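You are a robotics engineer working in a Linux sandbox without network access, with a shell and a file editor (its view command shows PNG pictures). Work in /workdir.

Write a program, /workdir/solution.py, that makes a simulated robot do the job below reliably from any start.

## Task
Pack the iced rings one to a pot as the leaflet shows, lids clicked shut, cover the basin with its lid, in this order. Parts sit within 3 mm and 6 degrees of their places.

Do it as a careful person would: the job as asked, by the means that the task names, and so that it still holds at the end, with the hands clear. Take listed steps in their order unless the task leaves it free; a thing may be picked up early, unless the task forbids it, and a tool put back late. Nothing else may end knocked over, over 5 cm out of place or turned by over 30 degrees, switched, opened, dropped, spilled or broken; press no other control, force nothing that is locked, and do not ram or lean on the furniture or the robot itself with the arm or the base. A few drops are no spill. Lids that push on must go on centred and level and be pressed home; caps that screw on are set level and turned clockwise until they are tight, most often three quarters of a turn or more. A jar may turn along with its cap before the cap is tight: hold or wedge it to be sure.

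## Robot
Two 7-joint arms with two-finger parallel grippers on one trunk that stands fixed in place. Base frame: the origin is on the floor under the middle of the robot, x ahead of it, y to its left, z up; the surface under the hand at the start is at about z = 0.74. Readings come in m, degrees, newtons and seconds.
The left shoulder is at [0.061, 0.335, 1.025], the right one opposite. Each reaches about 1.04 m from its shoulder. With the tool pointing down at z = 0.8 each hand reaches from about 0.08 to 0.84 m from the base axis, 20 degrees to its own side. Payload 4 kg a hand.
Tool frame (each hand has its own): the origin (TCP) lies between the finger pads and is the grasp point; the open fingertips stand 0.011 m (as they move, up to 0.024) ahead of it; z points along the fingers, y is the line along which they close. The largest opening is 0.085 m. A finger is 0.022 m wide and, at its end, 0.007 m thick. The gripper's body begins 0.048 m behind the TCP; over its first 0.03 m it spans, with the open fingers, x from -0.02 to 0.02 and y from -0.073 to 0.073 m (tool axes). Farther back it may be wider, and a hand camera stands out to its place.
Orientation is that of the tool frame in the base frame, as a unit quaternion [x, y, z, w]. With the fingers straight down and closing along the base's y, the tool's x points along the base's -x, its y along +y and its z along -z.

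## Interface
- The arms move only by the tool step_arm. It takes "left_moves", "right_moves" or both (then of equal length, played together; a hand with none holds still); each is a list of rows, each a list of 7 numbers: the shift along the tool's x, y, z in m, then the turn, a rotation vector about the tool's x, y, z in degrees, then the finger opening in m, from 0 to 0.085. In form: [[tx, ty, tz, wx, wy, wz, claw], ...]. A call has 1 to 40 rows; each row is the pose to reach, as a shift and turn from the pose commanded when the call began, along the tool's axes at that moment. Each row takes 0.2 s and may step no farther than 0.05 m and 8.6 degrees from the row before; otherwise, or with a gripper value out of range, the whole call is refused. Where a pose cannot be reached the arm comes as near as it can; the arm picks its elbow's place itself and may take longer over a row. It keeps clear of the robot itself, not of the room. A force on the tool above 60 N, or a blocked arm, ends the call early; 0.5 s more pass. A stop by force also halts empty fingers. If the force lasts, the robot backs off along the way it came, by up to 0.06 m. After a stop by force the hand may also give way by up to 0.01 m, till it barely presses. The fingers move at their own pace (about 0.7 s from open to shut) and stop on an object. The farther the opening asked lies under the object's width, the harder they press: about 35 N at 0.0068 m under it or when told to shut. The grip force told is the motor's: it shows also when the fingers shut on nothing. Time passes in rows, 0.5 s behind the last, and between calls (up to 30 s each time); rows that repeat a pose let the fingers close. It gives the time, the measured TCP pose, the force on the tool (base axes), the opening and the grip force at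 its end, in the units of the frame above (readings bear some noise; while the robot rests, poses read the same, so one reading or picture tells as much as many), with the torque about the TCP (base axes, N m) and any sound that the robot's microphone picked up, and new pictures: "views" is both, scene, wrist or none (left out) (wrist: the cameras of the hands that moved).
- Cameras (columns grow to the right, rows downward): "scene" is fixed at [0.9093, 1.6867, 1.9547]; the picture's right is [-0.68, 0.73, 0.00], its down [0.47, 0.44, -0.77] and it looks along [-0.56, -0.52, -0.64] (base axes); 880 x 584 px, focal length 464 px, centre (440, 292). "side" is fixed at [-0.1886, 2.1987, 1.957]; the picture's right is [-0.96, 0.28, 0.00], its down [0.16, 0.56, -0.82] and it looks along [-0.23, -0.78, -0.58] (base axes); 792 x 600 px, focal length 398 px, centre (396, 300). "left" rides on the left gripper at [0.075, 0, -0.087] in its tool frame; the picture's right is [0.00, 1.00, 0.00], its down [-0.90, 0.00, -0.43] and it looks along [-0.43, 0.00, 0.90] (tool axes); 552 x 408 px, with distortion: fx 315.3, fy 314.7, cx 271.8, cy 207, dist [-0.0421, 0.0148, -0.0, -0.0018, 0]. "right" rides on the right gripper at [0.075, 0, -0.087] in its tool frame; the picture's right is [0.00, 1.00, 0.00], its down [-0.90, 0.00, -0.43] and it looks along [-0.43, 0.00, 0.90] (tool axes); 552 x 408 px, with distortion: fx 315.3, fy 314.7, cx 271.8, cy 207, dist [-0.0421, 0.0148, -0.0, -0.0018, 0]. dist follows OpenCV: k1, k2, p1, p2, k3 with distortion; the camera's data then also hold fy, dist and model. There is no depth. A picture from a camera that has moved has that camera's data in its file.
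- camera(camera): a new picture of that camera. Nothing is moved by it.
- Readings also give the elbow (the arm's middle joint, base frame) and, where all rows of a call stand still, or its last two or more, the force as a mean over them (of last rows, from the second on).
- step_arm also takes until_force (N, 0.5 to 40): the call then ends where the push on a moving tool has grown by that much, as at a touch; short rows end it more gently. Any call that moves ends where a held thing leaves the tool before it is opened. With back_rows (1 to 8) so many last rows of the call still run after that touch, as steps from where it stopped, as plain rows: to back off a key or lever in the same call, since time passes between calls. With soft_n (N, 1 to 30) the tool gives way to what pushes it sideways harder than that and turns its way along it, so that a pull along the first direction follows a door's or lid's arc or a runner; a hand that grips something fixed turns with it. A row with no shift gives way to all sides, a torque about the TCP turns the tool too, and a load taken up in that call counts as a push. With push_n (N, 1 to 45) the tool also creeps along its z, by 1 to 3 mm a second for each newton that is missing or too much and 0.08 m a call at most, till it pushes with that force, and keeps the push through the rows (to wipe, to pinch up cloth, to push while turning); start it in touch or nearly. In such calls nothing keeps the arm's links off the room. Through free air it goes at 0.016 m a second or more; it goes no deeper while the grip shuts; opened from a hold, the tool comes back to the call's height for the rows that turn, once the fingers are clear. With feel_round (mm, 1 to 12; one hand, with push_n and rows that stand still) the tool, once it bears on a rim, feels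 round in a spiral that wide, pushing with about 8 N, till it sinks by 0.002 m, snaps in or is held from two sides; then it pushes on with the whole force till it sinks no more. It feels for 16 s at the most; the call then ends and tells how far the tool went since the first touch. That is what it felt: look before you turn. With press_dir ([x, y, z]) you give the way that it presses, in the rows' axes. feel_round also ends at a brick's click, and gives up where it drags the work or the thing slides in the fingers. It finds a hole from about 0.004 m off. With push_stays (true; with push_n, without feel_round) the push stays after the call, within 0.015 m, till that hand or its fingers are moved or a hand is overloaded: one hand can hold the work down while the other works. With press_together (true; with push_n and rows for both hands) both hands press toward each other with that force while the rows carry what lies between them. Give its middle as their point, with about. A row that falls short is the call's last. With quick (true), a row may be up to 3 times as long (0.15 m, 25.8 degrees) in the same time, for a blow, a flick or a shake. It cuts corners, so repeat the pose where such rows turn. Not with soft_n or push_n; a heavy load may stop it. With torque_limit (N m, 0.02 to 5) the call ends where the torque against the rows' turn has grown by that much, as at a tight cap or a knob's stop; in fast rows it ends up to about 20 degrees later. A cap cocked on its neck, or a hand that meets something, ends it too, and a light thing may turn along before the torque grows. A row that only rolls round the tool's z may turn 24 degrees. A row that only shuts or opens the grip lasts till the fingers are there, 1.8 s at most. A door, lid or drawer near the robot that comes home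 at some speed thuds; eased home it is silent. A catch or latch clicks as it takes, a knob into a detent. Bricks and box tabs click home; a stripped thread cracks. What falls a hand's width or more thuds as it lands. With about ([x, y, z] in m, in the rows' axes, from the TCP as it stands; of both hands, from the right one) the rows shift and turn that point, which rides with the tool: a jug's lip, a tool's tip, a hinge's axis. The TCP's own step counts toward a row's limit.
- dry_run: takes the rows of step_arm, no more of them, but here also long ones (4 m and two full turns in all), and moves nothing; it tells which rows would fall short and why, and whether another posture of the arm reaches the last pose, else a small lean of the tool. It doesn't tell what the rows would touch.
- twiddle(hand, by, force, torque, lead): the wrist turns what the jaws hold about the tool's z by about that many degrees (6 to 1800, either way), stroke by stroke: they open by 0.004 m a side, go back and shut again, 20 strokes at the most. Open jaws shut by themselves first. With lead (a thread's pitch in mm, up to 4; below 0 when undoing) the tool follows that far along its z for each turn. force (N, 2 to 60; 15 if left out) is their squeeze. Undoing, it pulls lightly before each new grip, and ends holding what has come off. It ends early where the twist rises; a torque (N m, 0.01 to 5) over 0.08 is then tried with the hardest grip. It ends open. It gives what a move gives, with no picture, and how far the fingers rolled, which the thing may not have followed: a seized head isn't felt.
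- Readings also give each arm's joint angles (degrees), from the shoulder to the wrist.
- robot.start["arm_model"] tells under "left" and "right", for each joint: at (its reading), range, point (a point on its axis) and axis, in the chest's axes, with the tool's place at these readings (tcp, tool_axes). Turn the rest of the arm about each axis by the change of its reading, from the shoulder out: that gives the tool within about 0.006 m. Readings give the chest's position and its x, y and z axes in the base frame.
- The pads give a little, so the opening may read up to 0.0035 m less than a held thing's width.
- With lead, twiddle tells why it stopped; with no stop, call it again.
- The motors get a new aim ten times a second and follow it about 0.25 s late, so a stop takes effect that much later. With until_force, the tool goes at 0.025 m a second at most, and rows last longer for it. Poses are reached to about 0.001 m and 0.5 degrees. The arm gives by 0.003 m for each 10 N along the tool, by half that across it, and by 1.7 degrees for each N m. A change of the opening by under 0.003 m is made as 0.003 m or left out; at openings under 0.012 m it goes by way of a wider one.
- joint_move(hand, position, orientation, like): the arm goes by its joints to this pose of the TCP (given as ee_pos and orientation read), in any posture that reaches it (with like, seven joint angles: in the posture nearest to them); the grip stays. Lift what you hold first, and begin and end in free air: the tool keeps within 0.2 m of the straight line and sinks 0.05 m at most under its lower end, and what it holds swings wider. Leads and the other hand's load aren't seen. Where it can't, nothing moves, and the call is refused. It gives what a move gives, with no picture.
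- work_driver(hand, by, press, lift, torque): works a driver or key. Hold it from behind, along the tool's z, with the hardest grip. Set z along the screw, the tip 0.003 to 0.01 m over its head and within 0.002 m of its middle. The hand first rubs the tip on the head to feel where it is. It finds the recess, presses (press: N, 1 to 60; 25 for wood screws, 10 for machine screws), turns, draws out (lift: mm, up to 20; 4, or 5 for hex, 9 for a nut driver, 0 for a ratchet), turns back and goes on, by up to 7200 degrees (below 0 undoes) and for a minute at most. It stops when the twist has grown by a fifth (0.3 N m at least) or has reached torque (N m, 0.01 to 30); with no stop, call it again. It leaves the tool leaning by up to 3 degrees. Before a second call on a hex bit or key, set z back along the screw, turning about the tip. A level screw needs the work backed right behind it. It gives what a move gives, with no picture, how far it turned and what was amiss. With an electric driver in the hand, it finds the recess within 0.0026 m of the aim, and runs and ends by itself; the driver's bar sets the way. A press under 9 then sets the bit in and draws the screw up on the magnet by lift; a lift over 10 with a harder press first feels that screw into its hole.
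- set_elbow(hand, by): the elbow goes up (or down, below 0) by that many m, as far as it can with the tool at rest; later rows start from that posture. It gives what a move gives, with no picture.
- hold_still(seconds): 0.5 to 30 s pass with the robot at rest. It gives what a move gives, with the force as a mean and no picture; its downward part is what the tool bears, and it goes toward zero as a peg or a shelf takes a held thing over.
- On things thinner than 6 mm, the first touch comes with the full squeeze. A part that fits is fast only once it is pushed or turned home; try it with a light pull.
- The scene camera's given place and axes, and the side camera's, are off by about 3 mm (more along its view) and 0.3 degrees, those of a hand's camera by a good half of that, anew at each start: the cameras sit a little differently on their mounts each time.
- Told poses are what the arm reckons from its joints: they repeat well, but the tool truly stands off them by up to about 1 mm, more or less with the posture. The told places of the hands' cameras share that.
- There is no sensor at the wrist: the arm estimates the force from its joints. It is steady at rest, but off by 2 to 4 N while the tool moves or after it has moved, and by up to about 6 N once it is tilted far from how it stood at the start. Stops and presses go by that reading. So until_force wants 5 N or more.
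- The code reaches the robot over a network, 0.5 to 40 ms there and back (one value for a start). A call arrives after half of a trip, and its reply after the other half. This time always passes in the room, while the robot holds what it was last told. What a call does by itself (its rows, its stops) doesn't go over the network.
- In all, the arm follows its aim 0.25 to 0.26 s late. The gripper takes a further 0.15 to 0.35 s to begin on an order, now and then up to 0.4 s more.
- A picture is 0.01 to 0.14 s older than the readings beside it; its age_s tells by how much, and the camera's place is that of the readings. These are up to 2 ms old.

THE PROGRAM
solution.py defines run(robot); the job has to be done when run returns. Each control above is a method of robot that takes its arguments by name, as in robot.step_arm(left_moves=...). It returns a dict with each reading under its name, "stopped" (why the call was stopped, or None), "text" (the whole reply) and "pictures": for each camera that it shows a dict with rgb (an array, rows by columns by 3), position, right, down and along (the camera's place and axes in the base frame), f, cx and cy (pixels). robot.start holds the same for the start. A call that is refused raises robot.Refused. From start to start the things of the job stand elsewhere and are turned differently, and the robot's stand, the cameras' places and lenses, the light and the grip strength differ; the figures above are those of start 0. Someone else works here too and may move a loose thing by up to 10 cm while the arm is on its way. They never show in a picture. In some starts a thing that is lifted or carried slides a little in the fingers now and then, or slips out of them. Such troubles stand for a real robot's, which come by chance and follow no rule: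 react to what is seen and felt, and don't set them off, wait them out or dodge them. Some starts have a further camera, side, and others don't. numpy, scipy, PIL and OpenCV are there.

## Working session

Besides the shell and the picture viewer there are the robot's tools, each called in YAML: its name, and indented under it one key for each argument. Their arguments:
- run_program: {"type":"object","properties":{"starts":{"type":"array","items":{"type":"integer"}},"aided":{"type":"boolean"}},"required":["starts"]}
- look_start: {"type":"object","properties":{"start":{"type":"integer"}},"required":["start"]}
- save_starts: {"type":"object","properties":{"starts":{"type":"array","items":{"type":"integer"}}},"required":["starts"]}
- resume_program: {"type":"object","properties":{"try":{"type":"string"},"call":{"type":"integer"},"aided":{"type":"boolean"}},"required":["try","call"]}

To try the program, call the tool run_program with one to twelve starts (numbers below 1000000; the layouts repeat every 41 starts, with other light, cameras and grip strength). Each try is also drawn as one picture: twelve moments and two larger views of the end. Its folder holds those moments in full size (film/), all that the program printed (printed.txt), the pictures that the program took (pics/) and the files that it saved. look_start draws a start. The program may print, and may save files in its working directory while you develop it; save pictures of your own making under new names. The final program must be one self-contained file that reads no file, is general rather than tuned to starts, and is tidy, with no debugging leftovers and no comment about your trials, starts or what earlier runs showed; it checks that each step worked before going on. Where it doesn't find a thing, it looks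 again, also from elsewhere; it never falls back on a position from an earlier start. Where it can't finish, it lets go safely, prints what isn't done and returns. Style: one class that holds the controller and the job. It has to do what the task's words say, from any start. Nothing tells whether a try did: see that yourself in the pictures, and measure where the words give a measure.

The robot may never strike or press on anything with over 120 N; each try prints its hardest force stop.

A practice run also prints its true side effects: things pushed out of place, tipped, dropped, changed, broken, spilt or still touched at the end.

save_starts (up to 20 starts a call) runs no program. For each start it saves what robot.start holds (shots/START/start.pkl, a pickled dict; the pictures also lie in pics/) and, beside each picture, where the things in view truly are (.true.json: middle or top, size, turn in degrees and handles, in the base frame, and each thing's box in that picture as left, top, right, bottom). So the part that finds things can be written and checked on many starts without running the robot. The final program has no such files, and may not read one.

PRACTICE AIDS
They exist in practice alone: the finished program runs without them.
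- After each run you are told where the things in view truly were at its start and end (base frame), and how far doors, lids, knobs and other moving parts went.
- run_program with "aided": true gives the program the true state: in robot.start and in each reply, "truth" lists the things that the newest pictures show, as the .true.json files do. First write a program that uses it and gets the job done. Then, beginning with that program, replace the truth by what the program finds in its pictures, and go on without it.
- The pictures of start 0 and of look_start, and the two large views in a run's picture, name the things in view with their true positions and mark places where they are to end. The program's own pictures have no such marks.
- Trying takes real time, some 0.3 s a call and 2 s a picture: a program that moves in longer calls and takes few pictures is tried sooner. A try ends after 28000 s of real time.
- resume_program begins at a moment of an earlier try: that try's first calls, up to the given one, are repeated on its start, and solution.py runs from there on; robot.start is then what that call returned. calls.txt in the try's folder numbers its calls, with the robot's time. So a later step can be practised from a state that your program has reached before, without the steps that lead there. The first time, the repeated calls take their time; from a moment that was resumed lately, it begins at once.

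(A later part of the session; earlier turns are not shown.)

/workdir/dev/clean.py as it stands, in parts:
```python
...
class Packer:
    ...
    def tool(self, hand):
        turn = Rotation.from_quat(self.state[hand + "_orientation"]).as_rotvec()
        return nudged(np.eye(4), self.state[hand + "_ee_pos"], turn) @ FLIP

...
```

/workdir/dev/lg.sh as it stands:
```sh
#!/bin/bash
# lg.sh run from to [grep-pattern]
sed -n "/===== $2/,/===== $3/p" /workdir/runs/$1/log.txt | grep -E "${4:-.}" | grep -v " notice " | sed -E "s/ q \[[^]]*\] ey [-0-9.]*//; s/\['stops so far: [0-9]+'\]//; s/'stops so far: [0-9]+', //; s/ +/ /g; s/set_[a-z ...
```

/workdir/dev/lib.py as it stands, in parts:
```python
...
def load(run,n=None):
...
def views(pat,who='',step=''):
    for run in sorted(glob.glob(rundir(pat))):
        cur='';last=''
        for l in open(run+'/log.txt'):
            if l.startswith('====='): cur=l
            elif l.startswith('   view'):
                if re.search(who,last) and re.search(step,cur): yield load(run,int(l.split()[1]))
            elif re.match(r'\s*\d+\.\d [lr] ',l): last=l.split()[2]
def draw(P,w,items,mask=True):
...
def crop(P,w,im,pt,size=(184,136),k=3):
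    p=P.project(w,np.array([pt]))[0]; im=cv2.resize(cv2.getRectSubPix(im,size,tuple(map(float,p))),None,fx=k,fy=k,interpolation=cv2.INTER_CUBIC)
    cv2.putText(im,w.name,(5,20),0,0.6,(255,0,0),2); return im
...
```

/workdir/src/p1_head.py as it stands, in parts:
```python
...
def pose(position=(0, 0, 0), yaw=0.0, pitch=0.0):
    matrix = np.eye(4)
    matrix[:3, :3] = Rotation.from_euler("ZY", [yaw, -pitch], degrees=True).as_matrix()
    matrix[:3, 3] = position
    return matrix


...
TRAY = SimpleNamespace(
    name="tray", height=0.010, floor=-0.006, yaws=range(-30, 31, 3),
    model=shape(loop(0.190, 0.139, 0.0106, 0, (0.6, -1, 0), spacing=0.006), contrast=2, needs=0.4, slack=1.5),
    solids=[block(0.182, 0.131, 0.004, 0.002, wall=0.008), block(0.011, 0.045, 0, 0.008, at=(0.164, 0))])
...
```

run_program:
  starts: [30,31,32,33,34,35]
  aided: true

```text
start 30: the program ran to its end; ended at 1866 s after 616 calls; force stops 0; side effects: none; picture: runs/024_start30/film.png
truly, at the start (base frame, m): filling board middle [0.617, 0.075, 0.748], turned -89.0 degrees; biscuit pot middle [0.383, -0.153, 0.756], turned -91.0 degrees; iced ring middle [0.567, 0.44, 0.75], turned 1.0 degrees; biscuit pot middle [0.382, -0.239, 0.756], turned -91.0 degrees; iced ring middle [0.508, 0.335, 0.75], turned 51.0 degrees; biscuit pot middle [0.381, -0.325, 0.756], turned -91.0 degrees; iced ring middle [0.568, 0.388, 0.75], turned 101.0 degrees; biscuit pot middle [0.462, -0.154, 0.756], turned -91.0 degrees; iced ring middle [0.506, 0.491, 0.75], turned 151.0 degrees; biscuit pot middle [0.461, -0.24, 0.756], turned -91.0 degrees; iced ring middle [0.568, 0.336, 0.75], turned -159.0 degrees; biscuit pot middle [0.46, -0.326, 0.756], turned -91.0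 degrees; iced ring middle [0.507, 0.439, 0.75], turned -109.0 degrees; flavour sign middle [0.682, -0.243, 0.774], turned -91.0 degrees; pot lid middle [0.541, -0.155, 0.752], turned -91.0 degrees; pot lid middle [0.54, -0.241, 0.752], turned -91.0 degrees
truly, at the end (base frame, m): filling board middle [0.617, 0.075, 0.748], turned -89.0 degrees; biscuit pot middle [0.565, 0.154, 0.759], turned -79.0 degrees; iced ring middle [0.646, 0.155, 0.758], turned 26.0 degrees; biscuit pot middle [0.567, 0.074, 0.759], turned 0.0 degrees; iced ring middle [0.648, 0.074, 0.758], turned 58.0 degrees; biscuit pot middle [0.569, -0.007, 0.759], turned 10.0 degrees; iced ring middle [0.566, 0.153, 0.758], turned 17.0 degrees; biscuit pot middle [0.646, 0.155, 0.759], turned -50.0 degrees; iced ring middle [0.649, -0.004, 0.758], turned -3.0 degrees; biscuit pot middle [0.648, 0.076, 0.759], turned -109.0 degrees; iced ring middle [0.567, 0.073, 0.758], turned -161.0 degrees; biscuit pot middle [0.649, -0.004, 0.759], turned -59.0 degrees; iced ring middle [0.57, -0.006, 0.758], turned -93.0 degrees; flavour sign middle [0.695, 0.076, 0.777], turned -89.0 degrees; pot lid middle [0.649, -0.004, 0.774], turned -41.0 degrees; pot lid middle [0.648, 0.076, 0.775], turned -69.0 degrees
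fill pot 4: the load has left the fingers
fill pot 5: the load has left the fingers
fill pot 6: the load has left the fingers
fill pot 3: the load has left the fingers
fill pot 3: the left hand was stopped
shut pot 3: the load has left the fingers
shut pot 6: the load has left the fingers
The job is done.

start 31: the program ran to its end; ended at 2059 s after 664 calls; force stops 0; side effects: none; picture: runs/024_start31/film.png
truly, at the start (base frame, m): filling board middle [0.771, 0.054, 0.748], turned -93.0 degrees; biscuit pot middle [0.536, -0.201, 0.756], turned -96.0 degrees; iced ring middle [0.701, 0.4, 0.75], turned -48.0 degrees; biscuit pot middle [0.528, -0.286, 0.756], turned -96.0 degrees; iced ring middle [0.584, 0.376, 0.75], turned 2.0 degrees; biscuit pot middle [0.519, -0.372, 0.756], turned -96.0 degrees; iced ring middle [0.662, 0.366, 0.75], turned 52.0 degrees; biscuit pot middle [0.615, -0.209, 0.756], turned -96.0 degrees; iced ring middle [0.7, 0.479, 0.75], turned 102.0 degrees; biscuit pot middle [0.607, -0.294, 0.756], turned -96.0 degrees; iced ring middle [0.623, 0.331, 0.75], turned 152.0 degrees; biscuit pot middle [0.598, -0.38, 0.756], turned -96.0 degrees; iced ring middle [0.661, 0.445, 0.75], turned -158.0 degrees; flavour sign middle [0.826, -0.316, 0.774], turned -96.0 degrees; pot lid middle [0.694, -0.216, 0.752], turned -96.0 degrees; pot lid middle [0.685, -0.302, 0.752], turned -96.0 degrees
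truly, at the end (base frame, m): filling board middle [0.77, 0.055, 0.748], turned -93.0 degrees; biscuit pot middle [0.724, 0.137, 0.759], turned -79.0 degrees; iced ring middle [0.72, 0.057, 0.758], turned 54.0 degrees; biscuit pot middle [0.801, 0.053, 0.759], turned -79.0 degrees; iced ring middle [0.8, 0.051, 0.758], turned 4.0 degrees; biscuit pot middle [0.721, 0.056, 0.759], turned -67.0 degrees; iced ring middle [0.797, -0.027, 0.758], turned 69.0 degrees; biscuit pot middle [0.803, 0.134, 0.759], turned -65.0 degrees; iced ring middle [0.723, 0.136, 0.758], turned 9.0 degrees; biscuit pot middle [0.796, -0.026, 0.759], turned -79.0 degrees; iced ring middle [0.8, 0.134, 0.758], turned -159.0 degrees; biscuit pot middle [0.717, -0.024, 0.759], turned -70.0 degrees; iced ring middle [0.718, -0.024, 0.758], turned -152.0 degrees; flavour sign middle [0.848, 0.052, 0.777], turned -93.0 degrees; pot lid middle [0.801, 0.052, 0.774], turned -85.0 degrees; pot lid middle [0.797, -0.026, 0.775], turned -74.0 degrees
fill pot 4: the load has left the fingers
fill pot 5: the load has left the fingers
fill pot 1: the load has left the fingers
fill pot 2: the load has left the fingers
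shut pot 1: the load has left the fingers
shut pot 2: the load has left the fingers
shut pot 3: the load has left the fingers
shut pot 4: the load has left the fingers
The job is done.

start 32: the program ran to its end; ended at 1871 s after 650 calls; force stops 0; side effects: none; picture: runs/024_start32/film.png
truly, at the start (base frame, m): filling board middle [0.665, 0.041, 0.748], turned -91.0 degrees; biscuit pot middle [0.397, -0.216, 0.756], turned 130.0 degrees; iced ring middle [0.652, 0.392, 0.75], turned -87.0 degrees; biscuit pot middle [0.412, -0.316, 0.756], turned 128.0 degrees; iced ring middle [0.544, 0.446, 0.75], turned -37.0 degrees; biscuit pot middle [0.441, -0.389, 0.756], turned -82.0 degrees; iced ring middle [0.6, 0.389, 0.75], turned 13.0 degrees; biscuit pot middle [0.496, -0.208, 0.756], turned -82.0 degrees; iced ring middle [0.7, 0.455, 0.75], turned 63.0 degrees; biscuit pot middle [0.508, -0.293, 0.756], turned -82.0 degrees; iced ring middle [0.548, 0.386, 0.75], turned 113.0 degrees; biscuit pot middle [0.519, -0.378, 0.756], turned -82.0 degrees; iced ring middle [0.648, 0.452, 0.75], turned 163.0 degrees; flavour sign middle [0.727, -0.263, 0.774], turned -82.0 degrees; pot lid middle [0.574, -0.197, 0.752], turned -82.0 degrees; pot lid middle [0.586, -0.282, 0.752], turned -82.0 degrees
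truly, at the end (base frame, m): filling board middle [0.665, 0.041, 0.748], turned -91.0 degrees; biscuit pot middle [0.614, -0.039, 0.759], turned 157.0 degrees; iced ring middle [0.614, 0.044, 0.758], turned -55.0 degrees; biscuit pot middle [0.615, 0.043, 0.759], turned -160.0 degrees; iced ring middle [0.695, 0.04, 0.758], turned -15.0 degrees; biscuit pot middle [0.616, 0.122, 0.759], turned 15.0 degrees; iced ring middle [0.615, 0.122, 0.758], turned 13.0 degrees; biscuit pot middle [0.695, 0.041, 0.759], turned -84.0 degrees; iced ring middle [0.694, -0.039, 0.758], turned 4.0 degrees; biscuit pot middle [0.694, -0.039, 0.759], turned -83.0 degrees; iced ring middle [0.697, 0.121, 0.758], turned 156.0 degrees; biscuit pot middle [0.697, 0.121, 0.759], turned -33.0 degrees; iced ring middle [0.614, -0.036, 0.758], turned 72.0 degrees; flavour sign middle [0.741, 0.041, 0.777], turned -91.0 degrees; pot lid middle [0.694, -0.039, 0.775], turned -83.0 degrees; pot lid middle [0.695, 0.041, 0.775], turned -61.0 degrees
set pot 5: the pot is not where it was
fill pot 4: the load has left the fingers
fill pot 5: the load has left the fingers
fill pot 1: the load has left the fingers
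fill pot 2: the load has left the fingers
shut pot 1: the load has left the fingers
shut pot 5: the load has left the fingers
shut pot 6: the load has left the fingers
set the sign up: the sign does not stand in its slot
set the sign up: the sign is not to be seen
set the sign up: the sign is not to be seen
set the sign up: the sign is not to be seen
set the sign up: the sign is not to be seen
set the sign up: the sign is not where it was
set the sign up: the sign is not to be seen
set the sign up: the sign is not to be seen
set the sign up: the sign is not to be seen
Not done: set the sign up, cover the basin.

start 33: the program ran to its end; ended at 1780 s after 600 calls; force stops 0; side effects: none; picture: runs/024_start33/film.png
truly, at the start (base frame, m): filling board middle [0.773, 0.05, 0.748], turned -86.0 degrees; biscuit pot middle [0.531, -0.16, 0.756], turned -89.0 degrees; iced ring middle [0.58, 0.435, 0.75], turned 163.0 degrees; biscuit pot middle [0.533, -0.246, 0.756], turned -89.0 degrees; iced ring middle [0.668, 0.517, 0.75], turned -147.0 degrees; biscuit pot middle [0.518, -0.344, 0.756], turned 176.0 degrees; iced ring middle [0.595, 0.484, 0.75], turned -97.0 degrees; biscuit pot middle [0.612, -0.166, 0.756], turned -71.0 degrees; iced ring middle [0.622, 0.367, 0.75], turned -47.0 degrees; biscuit pot middle [0.612, -0.244, 0.756], turned -89.0 degrees; iced ring middle [0.611, 0.534, 0.75], turned 3.0 degrees; biscuit pot middle [0.614, -0.33, 0.756], turned -89.0 degrees; iced ring middle [0.638, 0.417, 0.75], turned 53.0 degrees; flavour sign middle [0.833, -0.239, 0.774], turned -89.0 degrees; pot lid middle [0.689, -0.156, 0.752], turned -89.0 degrees; pot lid middle [0.691, -0.242, 0.752], turned -89.0 degrees
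truly, at the end (base frame, m): filling board middle [0.772, 0.05, 0.748], turned -86.0 degrees; biscuit pot middle [0.802, 0.053, 0.759], turned -84.0 degrees; iced ring middle [0.723, 0.049, 0.758], turned 117.0 degrees; biscuit pot middle [0.717, 0.126, 0.759], turned -65.0 degrees; iced ring middle [0.802, 0.053, 0.758], turned -52.0 degrees; biscuit pot middle [0.727, -0.033, 0.759], turned -149.0 degrees; iced ring middle [0.718, 0.127, 0.758], turned -51.0 degrees; biscuit pot middle [0.722, 0.047, 0.759], turned -56.0 degrees; iced ring middle [0.808, -0.026, 0.758], turned 8.0 degrees; biscuit pot middle [0.797, 0.133, 0.759], turned -66.0 degrees; iced ring middle [0.797, 0.134, 0.758], turned 0.0 degrees; biscuit pot middle [0.809, -0.027, 0.759], turned -65.0 degrees; iced ring middle [0.727, -0.033, 0.758], turned 8.0 degrees; flavour sign middle [0.833, -0.239, 0.774], turned -89.0 degrees; pot lid middle [0.689, -0.156, 0.752], turned -89.0 degrees; pot lid middle [0.695, -0.226, 0.752], turned -92.0 degrees
fill pot 4: the load has left the fingers
fill pot 5: the load has left the fingers
fill pot 1: the load has left the fingers
fill pot 2: the load has left the fingers
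fill pot 2: the ring is not where it was
shut pot 1: the load has left the fingers
shut pot 3: the load has left the fingers
shut pot 3: the lid is not where it was
shut pot 3: the right hand was stopped
shut pot 3: the right hand was stopped
shut pot 3: the right hand was stopped
shut pot 3: the right hand was stopped
shut pot 3: the right hand was stopped
shut pot 3: the right hand was stopped
shut pot 3: the right hand was stopped
Not done: shut pot 3, shut pot 4, shut pot 5, shut pot 6, set the sign up, cover the basin.

start 34: the program ran to its end; ended at 2642 s after 944 calls; force stops 0; side effects: none; picture: runs/024_start34/film.png
truly, at the start (base frame, m): filling board middle [0.729, 0.087, 0.748], turned -90.0 degrees; biscuit pot middle [0.479, -0.136, 0.756], turned -94.0 degrees; iced ring middle [0.619, 0.421, 0.75], turned 172.0 degrees; biscuit pot middle [0.474, -0.222, 0.756], turned -94.0 degrees; iced ring middle [0.693, 0.516, 0.75], turned -138.0 degrees; biscuit pot middle [0.468, -0.308, 0.756], turned -94.0 degrees; iced ring middle [0.626, 0.473, 0.75], turned -88.0 degrees; biscuit pot middle [0.558, -0.141, 0.756], turned -94.0 degrees; iced ring middle [0.67, 0.361, 0.75], turned -38.0 degrees; biscuit pot middle [0.553, -0.227, 0.756], turned -94.0 degrees; iced ring middle [0.634, 0.524, 0.75], turned 12.0 degrees; biscuit pot middle [0.547, -0.313, 0.756], turned -94.0 degrees; iced ring middle [0.678, 0.413, 0.75], turned 62.0 degrees; flavour sign middle [0.773, -0.242, 0.774], turned -94.0 degrees; pot lid middle [0.637, -0.147, 0.752], turned -94.0 degrees; pot lid middle [0.631, -0.232, 0.752], turned -94.0 degrees
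truly, at the end (base frame, m): filling board middle [0.729, 0.087, 0.748], turned -90.0 degrees; biscuit pot middle [0.679, 0.166, 0.759], turned -84.0 degrees; iced ring middle [0.677, 0.088, 0.758], turned 163.0 degrees; biscuit pot middle [0.678, 0.087, 0.759], turned -83.0 degrees; iced ring middle [0.757, 0.088, 0.758], turned 149.0 degrees; biscuit pot middle [0.68, 0.007, 0.759], turned -108.0 degrees; iced ring middle [0.68, 0.167, 0.758], turned -65.0 degrees; biscuit pot middle [0.758, 0.167, 0.759], turned -71.0 degrees; iced ring middle [0.76, 0.007, 0.758], turned 0.0 degrees; biscuit pot middle [0.759, 0.088, 0.759], turned -73.0 degrees; iced ring middle [0.759, 0.168, 0.758], turned -26.0 degrees; biscuit pot middle [0.76, 0.007, 0.759], turned -71.0 degrees; iced ring middle [0.68, 0.007, 0.758], turned 45.0 degrees; flavour sign middle [0.773, -0.242, 0.774], turned -94.0 degrees; pot lid middle [0.682, 0.168, 0.78], turned -41.0 degrees; pot lid middle [0.758, 0.168, 0.775], turned -63.0 degrees
set pot 6: the load has left the fingers
set pot 6: the pot is not where it was
fill pot 4: the load has left the fingers
fill pot 5: the load has left the fingers
fill pot 1: the load has left the fingers
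shut pot 3: the load has left the fingers
shut pot 3: the lid is not properly in the fingers
shut pot 3: the lid is not properly in the fingers
shut pot 3: the lid is not properly in the fingers
shut pot 3: the lid does not click shut
shut pot 3: the lid does not click shut
shut pot 3: the lid does not click shut
shut pot 3: the lid has left its place
shut pot 4: the load has left the fingers
shut pot 4: the lid does not click shut
shut pot 4: the lid is not where it was
shut pot 4: the lid does not click shut
shut pot 4: the lid is not where it was
shut pot 4: the lid is not where it was
shut pot 4: the lid is not where it was
shut pot 4: the lid is not where it was
shut pot 4: the lid does not click shut
Not done: shut pot 4, shut pot 5, shut pot 6, set the sign up, cover the basin.

start 35: the program ran to its end; ended at 1843 s after 635 calls; force stops 0; side effects: none; picture: runs/024_start35/film.png
truly, at the start (base frame, m): filling board middle [0.723, 0.039, 0.748], turned -93.0 degrees; biscuit pot middle [0.485, -0.182, 0.756], turned -90.0 degrees; iced ring middle [0.668, 0.446, 0.75], turned -8.0 degrees; biscuit pot middle [0.485, -0.268, 0.756], turned -90.0 degrees; iced ring middle [0.593, 0.352, 0.75], turned 42.0 degrees; biscuit pot middle [0.465, -0.375, 0.756], turned -180.0 degrees; iced ring middle [0.66, 0.395, 0.75], turned 92.0 degrees; biscuit pot middle [0.564, -0.182, 0.756], turned -90.0 degrees; iced ring middle [0.616, 0.507, 0.75], turned 142.0 degrees; biscuit pot middle [0.564, -0.268, 0.756], turned -90.0 degrees; iced ring middle [0.652, 0.343, 0.75], turned -168.0 degrees; biscuit pot middle [0.564, -0.354, 0.756], turned -90.0 degrees; iced ring middle [0.608, 0.455, 0.75], turned -118.0 degrees; flavour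 sign middle [0.785, -0.268, 0.774], turned -90.0 degrees; pot lid middle [0.643, -0.182, 0.752], turned -90.0 degrees; pot lid middle [0.643, -0.268, 0.752], turned -90.0 degrees
truly, at the end (base frame, m): filling board middle [0.723, 0.039, 0.748], turned -93.0 degrees; biscuit pot middle [0.678, 0.122, 0.759], turned -53.0 degrees; iced ring middle [0.674, 0.042, 0.758], turned -88.0 degrees; biscuit pot middle [0.673, 0.042, 0.759], turned -43.0 degrees; biscuit pot middle [0.668, -0.038, 0.759], turned -143.0 degrees; iced ring middle [0.676, 0.12, 0.758], turned 82.0 degrees; biscuit pot middle [0.748, -0.043, 0.759], turned -83.0 degrees; biscuit pot middle [0.753, 0.037, 0.759], turned -74.0 degrees; iced ring middle [0.758, 0.118, 0.758], turned -6.0 degrees; biscuit pot middle [0.757, 0.117, 0.759], turned -53.0 degrees; iced ring middle [0.668, -0.037, 0.758], turned -169.0 degrees; flavour sign middle [0.801, 0.035, 0.777], turned -93.0 degrees; pot lid middle [0.678, 0.122, 0.774], turned -92.0 degrees; pot lid middle [0.673, 0.042, 0.775], turned -87.0 degrees; pot lid middle [0.753, 0.037, 0.774], turned -74.0 degrees; pot lid middle [0.668, -0.038, 0.775], turned -109.0 degrees
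fill pot 4: the load has left the fingers
fill pot 5: the load has left the fingers
fill pot 6: the load has left the fingers
fill pot 1: the load has left the fingers
fill pot 3: the load has left the fingers
shut pot 1: the load has left the fingers
shut pot 2: the load has left the fingers
shut pot 3: the load has left the fingers
shut pot 5: the load has left the fingers
shut pot 6: the load has left the fingers
The job is done.
```

```bash
cd /workdir; W=190 dev/lg.sh 024_start32 "set the sign" "clear" | sed -n '6,42p' | grep -v " view "; F='s/ +/ /g; s/set_[a-z]+>bring>//'; echo; grep -B4 -A3 -m1 "hand was stopped" runs/024_start33/log.txt | sed -E "$F" | cut -c1-330; echo;  grep -B4 -m1 "hand was stopped" runs/024_start30/log.txt | sed -E "$F" | cut -c1-330
```

```text
 fit SIGN spot ok sup 1.00 sh 1.00 [ 0.7268 -0.263 0.8036] y7.8 d [-0.8 0.7 -0.4] err [-0.2 0. ] top 0.804 tilt 0
 fit SIGN_FACE take_sign ok sup 1.00 sh 1.00 [ 0.7266 -0.2631 0.804 ] y7.8 d [-0.2 -0.1 0. ] err [-0.4 -0.1] top 0.804 tilt 0
 plan right sign [ 0.727 -0.263] yaw 8 pitch 52 clear 19.3 t 0.0
1590.3 r take_sign>travel n7 p [ 0.7204 -0.2635 0.8472] y8 pi52 e [-0.3 0.4 -0.8] 0.2 F [1.1, -1.0, 2.6] w 0.0851 0.1 
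1592.4 r take_sign>take>lower n8 p [ 0.7207 -0.2636 0.8347] y8 pi52 e [-0. 0.3 0.1] 0.2 F [0.2, 0.3, 2.0] w 0.0851 0.1 
 fit SIGN take ok sup 1.00 sh 1.00 [ 0.7267 -0.2629 0.804 ] y7.9 d [0.1 0.2 0. ] err [-0.3 0.1] top 0.804 tilt 0
1596.1 r take_sign>take>seize>lower n15 p [ 0.7206 -0.2639 0.793 ] y8 pi52 e [-0.2 -0.2 0.4] 0.3 F [-1.1, 0.1, 3.7] w 0.0851 0.1 
1597.7 r take_sign>take>seize n3 p [ 0.7206 -0.2639 0.793 ] y8 pi52 e [-0.1 -0.1 0.2] 0.2 F [-0.6, -0.1, 3.9] w 0.0699 6.9 
1599.2 r take_sign>rise n5 p [ 0.7208 -0.2639 0.8175] y8 pi52 e [ 0.1 -0.1 -0.4] 0.1 F [0.6, 0.3, 2.3] w 0.0699 7.5 
1603.6 r insert_sign>travel n19 p [0.676 0.0405 0.8666] y-1 pi52 e [-0.9 -0.3 -0.4] 0.2 F [0.8, -1.7, 2.8] w 0.0699 6.7 
 see_sign [ 0.0004 0.0001 -0.0005] [-0. 0.0045 0.0002]
 fit BOARD still_there ok sup 1.00 sh 0.52 [0.6656 0.0415 0.757 ] y-0.6 d [ 0.4 -0.2 0. ] err [0.6 0.5] top 0.757 tilt 0
1606.9 r insert_sign>travel n8 p [0.7363 0.0401 0.8675] y-1 pi52 e [-0.7 -0.4 0. ] 0.1 F [0.7, 0.6, 0.8] w 0.0699 7.0 
1611.6 r insert_sign>aim_sign>lower n20 p [0.7422 0.0408 0.8106] y-1 pi52 e [0.2 0.3 0.1] 0.1 F [1.6, 1.0, 4.0] w 0.0699 7.2 
 see_sign [ 0. -0.0005 -0.0002] [-0. -0.0012 -0.002 ]
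 fit SLOT_ALONE aim_sign ok sup 1.00 sh 0.52 [0.6654 0.0411 0.757 ] y-0.7 d [-0.1 -0.4 0. ] 
1617.5 r insert_sign>lower n21 p [0.737 0.0405 0.7958] y-1 pi52 e [ 0.2 -0.1 1.2] 0.2 F [1.3, 0.2, 5.3] w 0.0699 7.2 
1618.9 r release n4 p [0.7368 0.0403 0.7951] y-1 pi52 e [-0.2 -0.2 -0.7] 0.1 F [0.1, 0.7, 2.3] w 0.0851 0.0 
1620.8 r release>rise n7 p [0.7367 0.0404 0.8403] y-1 pi52 e [-0.2 -0. -0.2] 0.0 F [0.1, 0.0, 2.3] w 0.0851 0.0 
 fit SIGN_FACE sign_stands ok sup 0.69 sh 1.00 [0.7437 0.0408 0.807 ] y-0.5 d [0.3 0.6 0. ] err [ 2.7 -0.2] top 0.807 tilt 5
!!!! RuntimeError('the sign does not stand in its slot')
1622.0 r recover n3 p [0.7367 0.0403 0.8402] y-1 pi52 e [-0.1 -0.1 -0.2] 0.0 F [0.2, 0.0, 2.1] w 0.0851 0.0 
1623.6 r recover>travel n5 p [0.7368 0.0405 0.848 ] y-1 pi52 e [0. 0.1 0. ] 0.0 F [0.9, -0.3, 1.6] w 0.0851 0.2 
1627.1 r park>travel n15 p [ 0.5805 -0.0004 1.0502] y25 pi10 e [ 0.5 -0.4 0.2] 0.2 F [0.1, -0.9, 0.0] w 0.0851 0.0 
 unfold left [-16 6 -4 93 -2 71 12] [-16 6 -4 93 -2 71 12] 0.8 None
 unfold right [ 17 41 -37 54 -153 -82 158] [ 81 29 99 93 -32 82 19] 14.4 None
1647.1 r inspect>overlook>travel n21 p [0.6937 0.0109 0.8488] y29 pi33 e [ 1.6 -1.1 0.8] 0.4 F [0.0, -1.6, 1.5] w 0.0851 0.1 
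 fit BOARD still_there ok sup 1.00 sh 0.55 [0.6654 0.0416 0.757 ] y-0.7 d [0. 0.5 0. ] err [0.4 0.6] top 0.757 tilt 0
 fit SIGN_FACE sign_stands NO sup 0.31 sh 1.00 [0.7469 0.0396 0.807 ] y9.8 d [ 3.5 -1. 0. ] err [ 5.9 -1.4] top 0.807 tilt 5
1650.5 r take_sign>find_again>find>overlook>travel>engage>park>travel n14 p [0.58 0.0012 1.0499] y25 pi10 e [ 0. 1.2 -0.1] 0.1 F [0.0, -0.1, 0.1] w 0.0851 0.0 
 unfold left [-16 6 -4 93 -2 71 12] [-16 6 -4 93 -2 71 12] 0.8 None

 fit LID notice ok sup 0.73 sh 1.00 [ 0.6944 -0.2229 0.756 ] y-0.0 d [0.9 4.6 0. ] err [-0.6 3.1] top 0.76 tilt 0
 fit LID notice ok sup 0.92 sh 1.00 [ 0.6882 -0.1538 0.756 ] y-0.0 d [-0.8 6.3 0. ] err [-0.8 2.2] top 0.76 tilt 0
 fit LID notice ok sup 0.75 sh 1.00 [ 0.7732 -0.2382 0.756 ] y-0.0 d [3.2 2.8 0. ] 
1528.6 r round_up>gather>overlook>travel n14 p [ 0.6606 -0.4759 0.9099] y0 pi25 e [-2.1 44.1 2.3] 0.7 F [-3.5, 7.9, 0.7] w 0.0847 0.0 q [ 17 46 61 93 -67 55 66] ey -0.25 ['stops so far: 1', 'stopped in row 14 (right hand): the arm was blocked (hand on something outside); the commanded pose is now the measured one']
!!!! RuntimeError('the right hand was stopped')
1529.7 r recover n3 p [ 0.6606 -0.4757 0.9103] y0 pi25 e [0. 0.2 0.4] 0.5 F [-2.4, 7.2, -0.1] w 0.0847 0.1 q [ 17 46 61 92 -67 55 66] ey -0.25 ['stops so far: 1']
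1531.0 r recover>travel n4 p [ 0.6606 -0.4757 0.9103] y0 pi25 e [0. 0.1 0.2] 0.3 F [-2.5, 7.2, -0.2] w 0.0847 0.1 q [ 17 46 61 92 -67 55 66] ey -0.25 ['stops so far: 1']
1536.4 r park>travel n24 p [ 0.5758 -0.0046 1.0544] y25 pi10 e [-4.2 -4.6 4.4] 0.6 F [-0.1, 0.4, -1.7] w 0.0851 0.0 q [ 60 45 67 59 -44 88 18] ey -0.07 ['stops so far: 1']

 plan left ring [0.546 0.304] yaw -80 pitch 40 clear -4.8 t 0.0
1080.7 l round_up>retrieve>travel n17 p [0.5447 0.3101 0.848 ] y-80 pi40 e [-0.5 0.3 0. ] 0.1 F [-0.2, -0.6, 3.8] w 0.0468 0.2 q [-19 43 3 99 130 -60 -44] ey 0.43 
1085.7 l round_up>retrieve>seize>lower n22 p [0.5453 0.3099 0.7824] y-80 pi40 e [0.1 0.1 0.2] 0.1 F [1.2, -0.4, 4.9] w 0.0468 0.1 q [-20 51 2 99 127 -54 -37] ey 0.45 
1087.7 l round_up>retrieve>seize n3 p [0.5455 0.3093 0.7817] y-80 pi40 e [ 0.3 -0.6 -0.6] 0.2 F [-0.2, -1.5, 4.2] w 0.0353 0.0 q [-21 51 1 99 127 -54 -37] ey 0.45 ['stopped in row 3 (left hand): the held thing left the tool; the commanded pose is now the measured one']
!!!! RuntimeError('the left hand was stopped')
```

```bash
cd /workdir && W=150 dev/lg.sh 024_start33 "shut pot 3" "clear" "DROP|SCAN|!!!!|TRAY|gather>overlook>travel n|plan|fit LID take" | head -24; echo; W=130 dev/lg.sh 024_start34 "shut pot 3" "clear" "=====|DROP|SCAN|!!!!|plan|seize n3|seated" | sed -E 's/ e \[[^]]*\] [0-9.]+ F \[[^]]*\]//; s/err \[.*//' | head -60; echo; for r in 30 31 32 33 35; do grep -E "SCAN.*lid" runs/024_start$r/log.txt | awk '{printf "%s(%s) ", $4, $2}'; echo; done
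```

```text
 plan right lid [ 0.691 -0.241] yaw 10 pitch 36 clear 7.0 t 0.0
 plan right lid [ 0.691 -0.242] yaw 10 pitch 36 clear 7.4 t 0.0
 fit LID take ok sup 0.63 sh 1.00 [ 0.6907 -0.2421 0.756 ] y-0.0 d [-0. -0.2 0. ] err [-0.3 -0.1] top 0.76 tilt 0
DROP lid [ 0.692 -0.236 0.834]
!!!! RuntimeError('the load has left the fingers')
 fit TRAY spot ok sup 0.48 sh 1.00 [ 0.6677 -0.4007 0.7536] y0.4 d [-0.2 0.2 3.6] 
1392.2 r bring>round_up>gather>overlook>travel n13 p [ 0.6627 -0.401 0.9084] y-0 pi25 e [-0.2 -0.7 0.8] 0.4 F [-0.6, 1.0, -1.2] w 0.0851 0.1 
1394.4 r bring>round_up>gather>overlook>travel n7 p [ 0.5929 -0.4009 0.9084] y-0 pi25 e [ 0. -0.6 0.8] 0.4 F [0.0, 1.0, -2.4] w 0.0851 0.0 
1397.2 r bring>round_up>gather>overlook>travel n10 p [ 0.7325 -0.4006 0.9079] y-0 pi26 e [-0.4 -0.3 0.3] 0.1 F [-0.3, 1.3, -2.1] w 0.0851 0.0 
1399.9 r bring>round_up>gather>overlook>travel n10 p [ 0.6629 -0.2808 0.9077] y-0 pi26 e [ 0. -0.5 0.1] 0.1 F [-0.6, 0.0, -2.9] w 0.0851 0.1 
 SCAN 179 lid 0.50 [ 0.767 -0.153 0.753] tilt 6 off 57 err [78. 3. 1.] true tilt 0 t 7
 SCAN 182 lid 0.50 [ 0.768 -0.153 0.756] tilt 7 off 2 err [79. 3. 4.] true tilt 0 t 7
 plan right lid [ 0.768 -0.153] yaw 20 pitch 30 clear 20.0 t 0.0
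 fit TRAY spot ok sup 0.48 sh 1.00 [ 0.6674 -0.3999 0.7554] y0.6 d [-0.3 2.3 5.4] 
1475.5 r bring>carry>fetch>gather>overlook>travel n13 p [ 0.6624 -0.3992 0.9077] y-0 pi26 e [-0.2 0.2 0.1] 0.1 F [-1.1, 2.2, -1.4] w 0.0851 0.0 
1477.8 r bring>carry>fetch>gather>overlook>travel n7 p [ 0.5923 -0.3992 0.9079] y-0 pi26 e [-0.3 0.2 0.3] 0.1 F [1.1, 2.5, -2.2] w 0.0851 0.0 
 plan right lid [ 0.691 -0.243] yaw -0 pitch 36 clear 9.0 t 0.0
 plan right lid [ 0.773 -0.239] yaw -0 pitch 36 clear 6.4 t 0.0
 fit LID take NO sup 0.60 sh 1.00 [ 0.7726 -0.2401 0.756 ] y-0.0 d [-0.3 -0.1 0. ] 
!!!! RuntimeError('the lid is not where it was')
 fit TRAY spot ok sup 0.48 sh 1.00 [ 0.6675 -0.4004 0.7547] y0.5 d [0.1 2.4 4.7] 
1516.7 r bring>round_up>gather>overlook>travel n13 p [ 0.6616 -0.4005 0.9066] y-0 pi26 e [-1.1 -0.5 -1. ] 0.3 F [-0.6, 2.0, -0.1] w 0.0851 0.0 
1518.9 r bring>round_up>gather>overlook>travel n7 p [ 0.5928 -0.4001 0.9073] y-0 pi25 e [ 0.1 -0.1 -0.3] 0.3 F [0.6, 0.6, -1.8] w 0.0851 0.1 
1521.7 r bring>round_up>gather>overlook>travel n10 p [ 0.7319 -0.4 0.9071] y-0 pi25 e [-0.8 0. -0.5] 0.3 F [-1.2, 0.8, -2.8] w 0.0851 0.0 

===== shut pot 3 1016
 plan right lid [ 0.637 -0.147] yaw 30 pitch 36 clear 7.7 t 0.1
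 962.7 r bring>carry>fetch>take>seize n3 p [ 0.6346 -0.148 0.7696] y30 pi36 w 0.058 10.2
DROP lid [ 0.696 -0.036 0.834]
!!!! RuntimeError('the load has left the fingers')
 fit LID_ON_POT seated NO sup 0.32 sh 1.00 [0.7628 0.0091 0.783 ] y0.6 d [3. 1.7 0. ] 
 SCAN 129 lid 0.39 [ 0.695 -0.088 0.768] tilt 14 off 59 
 SCAN 132 lid 0.45 [ 0.697 -0.088 0.762] tilt 7 off 4 
 plan right lid [ 0.697 -0.088] yaw 20 pitch 30 clear 7.6 t 0.0
1055.7 r bring>round_up>retrieve>seize n3 p [ 0.6944 -0.0893 0.7784] y20 pi30 w 0.0545 
!!!! RuntimeError('the lid is not properly in the fingers')
 fit LID_ON_POT seated NO sup 0.32 sh 1.00 [0.7629 0.0088 0.783 ] y0.6 d [3.2 1.5 0. ] 
 SCAN 140 lid 0.46 [ 0.696 -0.087 0.765] tilt 13 off 1 
 plan right lid [ 0.696 -0.087] yaw 40 pitch 30 clear 7.0 t 0.0
1114.7 r bring>round_up>retrieve>seize n3 p [ 0.694 -0.0882 0.7817] y40 pi30 w 0.0545 0.1 
!!!! RuntimeError('the lid is not properly in the fingers')
 fit LID_ON_POT seated NO sup 0.32 sh 1.00 [0.7628 0.0092 0.783 ] y0.6 d [3.1 1.6 0. ] 
 SCAN 148 lid 0.45 [ 0.694 -0.084 0.764] tilt 7 off 6 
 plan right lid [ 0.694 -0.084] yaw 30 pitch 30 clear 10.6 t 0.0
1176.4 r bring>round_up>retrieve>seize n3 p [ 0.6929 -0.0855 0.7801] y30 pi30 w 0.0545 
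!!!! RuntimeError('the lid is not properly in the fingers')
 fit LID_ON_POT seated NO sup 0.33 sh 1.00 [0.7626 0.0091 0.783 ] y0.6 d [3. 1.7 0. ] 
 SCAN 158 lid 0.45 [ 0.694 -0.079 0.762] tilt 26 off 5 
 plan right lid [ 0.694 -0.08 ] yaw 50 pitch 10 clear 7.4 t 0.0
1249.9 r bring>round_up>retrieve>seize n3 p [ 0.6943 -0.0806 0.7778] y50 pi10 w 0.0595 12
 plan right lid [ 0.641 -0.149] yaw 20 pitch 36 clear 6.3 t 0.1
 plan right lid [ 0.641 -0.147] yaw 40 pitch 36 clear 10.1 t 0.1
1289.4 r bring>carry>fetch>take>seize n3 p [ 0.6398 -0.1484 0.7695] y40 pi36 w 0.0585 10
 fit LID_ON_POT seated ok sup 0.58 sh 1.00 [0.7598 0.0073 0.783 ] y0.6 d [-0.6 0.4 0. ] 
 fit LID_ON_POT seated ok sup 0.62 sh 1.00 [0.76 0.0072 0.783 ] y0.6 d [-0.4 0.4 0. ] 
 fit LID_ON_POT seated ok sup 0.60 sh 1.00 [0.7603 0.0073 0.783 ] y0.6 d [-0.3 0.5 0. ] 
 fit LID_ON_POT seated ok sup 0.60 sh 1.00 [0.761 0.0072 0.783 ] y0.6 d [0. 0.4 0. ] 
!!!! RuntimeError('the lid does not click shut')
 fit LID_ON_POT seated ok sup 0.60 sh 1.00 [0.7624 0.0073 0.783 ] y0.6 d [1.5 0.4 0. ] 
 fit LID_ON_POT seated ok sup 0.60 sh 1.00 [0.7618 0.0067 0.783 ] y0.6 d [ 0.9 -0.2 0. ] 
 fit LID_ON_POT seated ok sup 0.60 sh 1.00 [0.7617 0.0071 0.783 ] y0.6 d [0.8 0.2 0. ] 
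 fit LID_ON_POT seated ok sup 0.60 sh 1.00 [0.7621 0.007 0.783 ] y0.6 d [1.2 0.1 0. ] 
!!!! RuntimeError('the lid does not click shut')
 fit LID_ON_POT seated ok sup 0.63 sh 1.00 [0.7625 0.0068 0.783 ] y0.6 d [ 1.6 -0.3 0. ] 
 fit LID_ON_POT seated ok sup 0.57 sh 1.00 [0.7619 0.0067 0.783 ] y0.6 d [ 1. -0.4 0. ] 
 fit LID_ON_POT seated ok sup 0.58 sh 1.00 [0.7614 0.0063 0.783 ] y0.6 d [ 0.4 -0.8 0. ] 
 fit LID_ON_POT seated ok sup 0.65 sh 1.00 [0.7622 0.0066 0.783 ] y0.6 d [ 1.3 -0.5 0. ] 
!!!! RuntimeError('the lid does not click shut')
 fit LID_ON_POT seated ok sup 0.68 sh 1.00 [0.7621 0.0076 0.783 ] y0.6 d [1.3 0.4 0. ] 
 fit LID_ON_POT seated ok sup 0.70 sh 1.00 [0.7622 0.0062 0.783 ] y0.6 d [ 1.4 -0.9 0. ] 
 fit LID_ON_POT seated ok sup 0.67 sh 1.00 [0.7622 0.0063 0.783 ] y0.6 d [ 1.4 -0.8 0. ] 
 fit LID_ON_POT seated ok sup 0.67 sh 1.00 [0.7628 0.0066 0.783 ] y0.6 d [ 2. -0.5 0. ] 
!!!! RuntimeError('the lid has left its place')
 fit LID_ON_POT seated ok sup 0.67 sh 1.00 [0.7628 0.0068 0.783 ] y0.6 d [ 2. -0.2 0. ] 
 SCAN 192 lid 0.45 [0.764 0.009 0.787] tilt 9 off 5 
 plan right lid [0.764 0.009] yaw -10 pitch 30 clear 8.4 t 0.0
1570.2 r bring>round_up>retrieve>seize n3 p [0.7618 0.0094 0.8043] y-10 pi30 w 0.0592 12.9 
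 plan right lid [ 0.626 -0.317] yaw 20 pitch 36 clear 8.1 t 0.1
1610.0 r bring>carry>fetch>take>seize n3 p [ 0.6232 -0.3195 0.7696] y20 pi36 w 0.0592 1
 fit LID_ON_POT seated ok sup 1.00 sh 1.00 [0.7607 0.0078 0.783 ] y0.6 d [0.4 0.3 0. ] 
 fit LID_ON_POT seated ok sup 1.00 sh 1.00 [0.7608 0.0072 0.783 ] y0.6 d [0.5 0.4 0. ] 
===== shut pot 4 1890
 plan right lid [ 0.642 -0.147] yaw 30 pitch 36 clear 7.1 t 0.0
 plan right lid [ 0.643 -0.145] yaw 40 pitch 36 clear 8.5 t 0.1
1659.4 r bring>carry>fetch>take>seize n3 p [ 0.6416 -0.1469 0.7696] y40 pi36 w 0.0587 11

0.33(183) 0.33(186) 
0.37(180) 0.40(183) 0.39(206) 0.37(209) 0.40(231) 0.41(234) 
0.41(132) 0.37(183) 
0.43(145) 0.44(148) 0.50(179) 0.50(182) 
0.19(133) 0.19(136) 0.18(139) 0.18(142) 0.20(145) 0.37(148) 0.35(198) 0.41(201) 
```

```bash
cd /workdir && W=150 dev/lg.sh 024_start33 "find the tray" "set pot 1" "TRAY"; grep -h "fit TRAY" runs/02[234]*/log.txt | awk '{print $6}' | sort | uniq -c | tr '\n' ' '; cat > dev/l6.py <<'E'
exec(open('/workdir/dev/lib.py').read())
ims=[]
for P,w in list(views('024_start33','find>overlook','find the tray|shut pot 3'))[2:6]:
    im=draw(P,w,[(TRAY.model,P.tray.place)] if P.tray else []); ims.append(im)
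a=np.hstack(ims[:3]); ims=[]
for n in (129,130,131,132,133,134,158,159):
    P,w=load('024_start34',n); ims.append(crop(P,w,w.rgb,[.697,-.085,.765],size=(207,180),k=1))
b=np.hstack(ims); ims=[]
for P,w in list(views('024_start34','release|press','shut pot 3'))[1:16:2]:
    ims.append(crop(P,w,w.rgb,[.76,.007,.783],size=(207,180),k=1))
while len(ims)<8: ims.append(ims[0]*0)
c=np.hstack(ims); ims=[]
for P,w in list(views('024_start34','release|press|take|line_up>lower','shut pot 4'))[:8]:
    ims.append(crop(P,w,w.rgb,(w.tool@pose((0,0,-.02)))[:3,3] if 'rel' not in w.who and 'press' not in w.who else [.68,.167,.783],size=(207,180),k=1))
cv2.imwrite('/workdir/v/a.png',np.vstack([a,b,c,np.hstack(ims)])[:,:,::-1])
E
python3 dev/l6.py
```

```text
 fit TRAY spot ok sup 0.66 sh 0.91 [ 0.6662 -0.2436 0.7545] y1.5 d [-0.4 -1.8 4.5] 
      2 0.47       8 0.48       1 0.53       1 0.66       1 0.69      10 0.70      11 0.71       7 0.72       8 0.73       9 0.74       5 0.75       4 0.76       1 0.77       1 0.78       1 0.80       3 0.81       2 0.82       4 0.83       2 0.84       6 0.87       1 0.88       2 0.89       1 0.90       3 0.91       5 0.92       2 0.94       5 0.96       3 0.97       3 0.98       3 0.99      17 1.00 
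```

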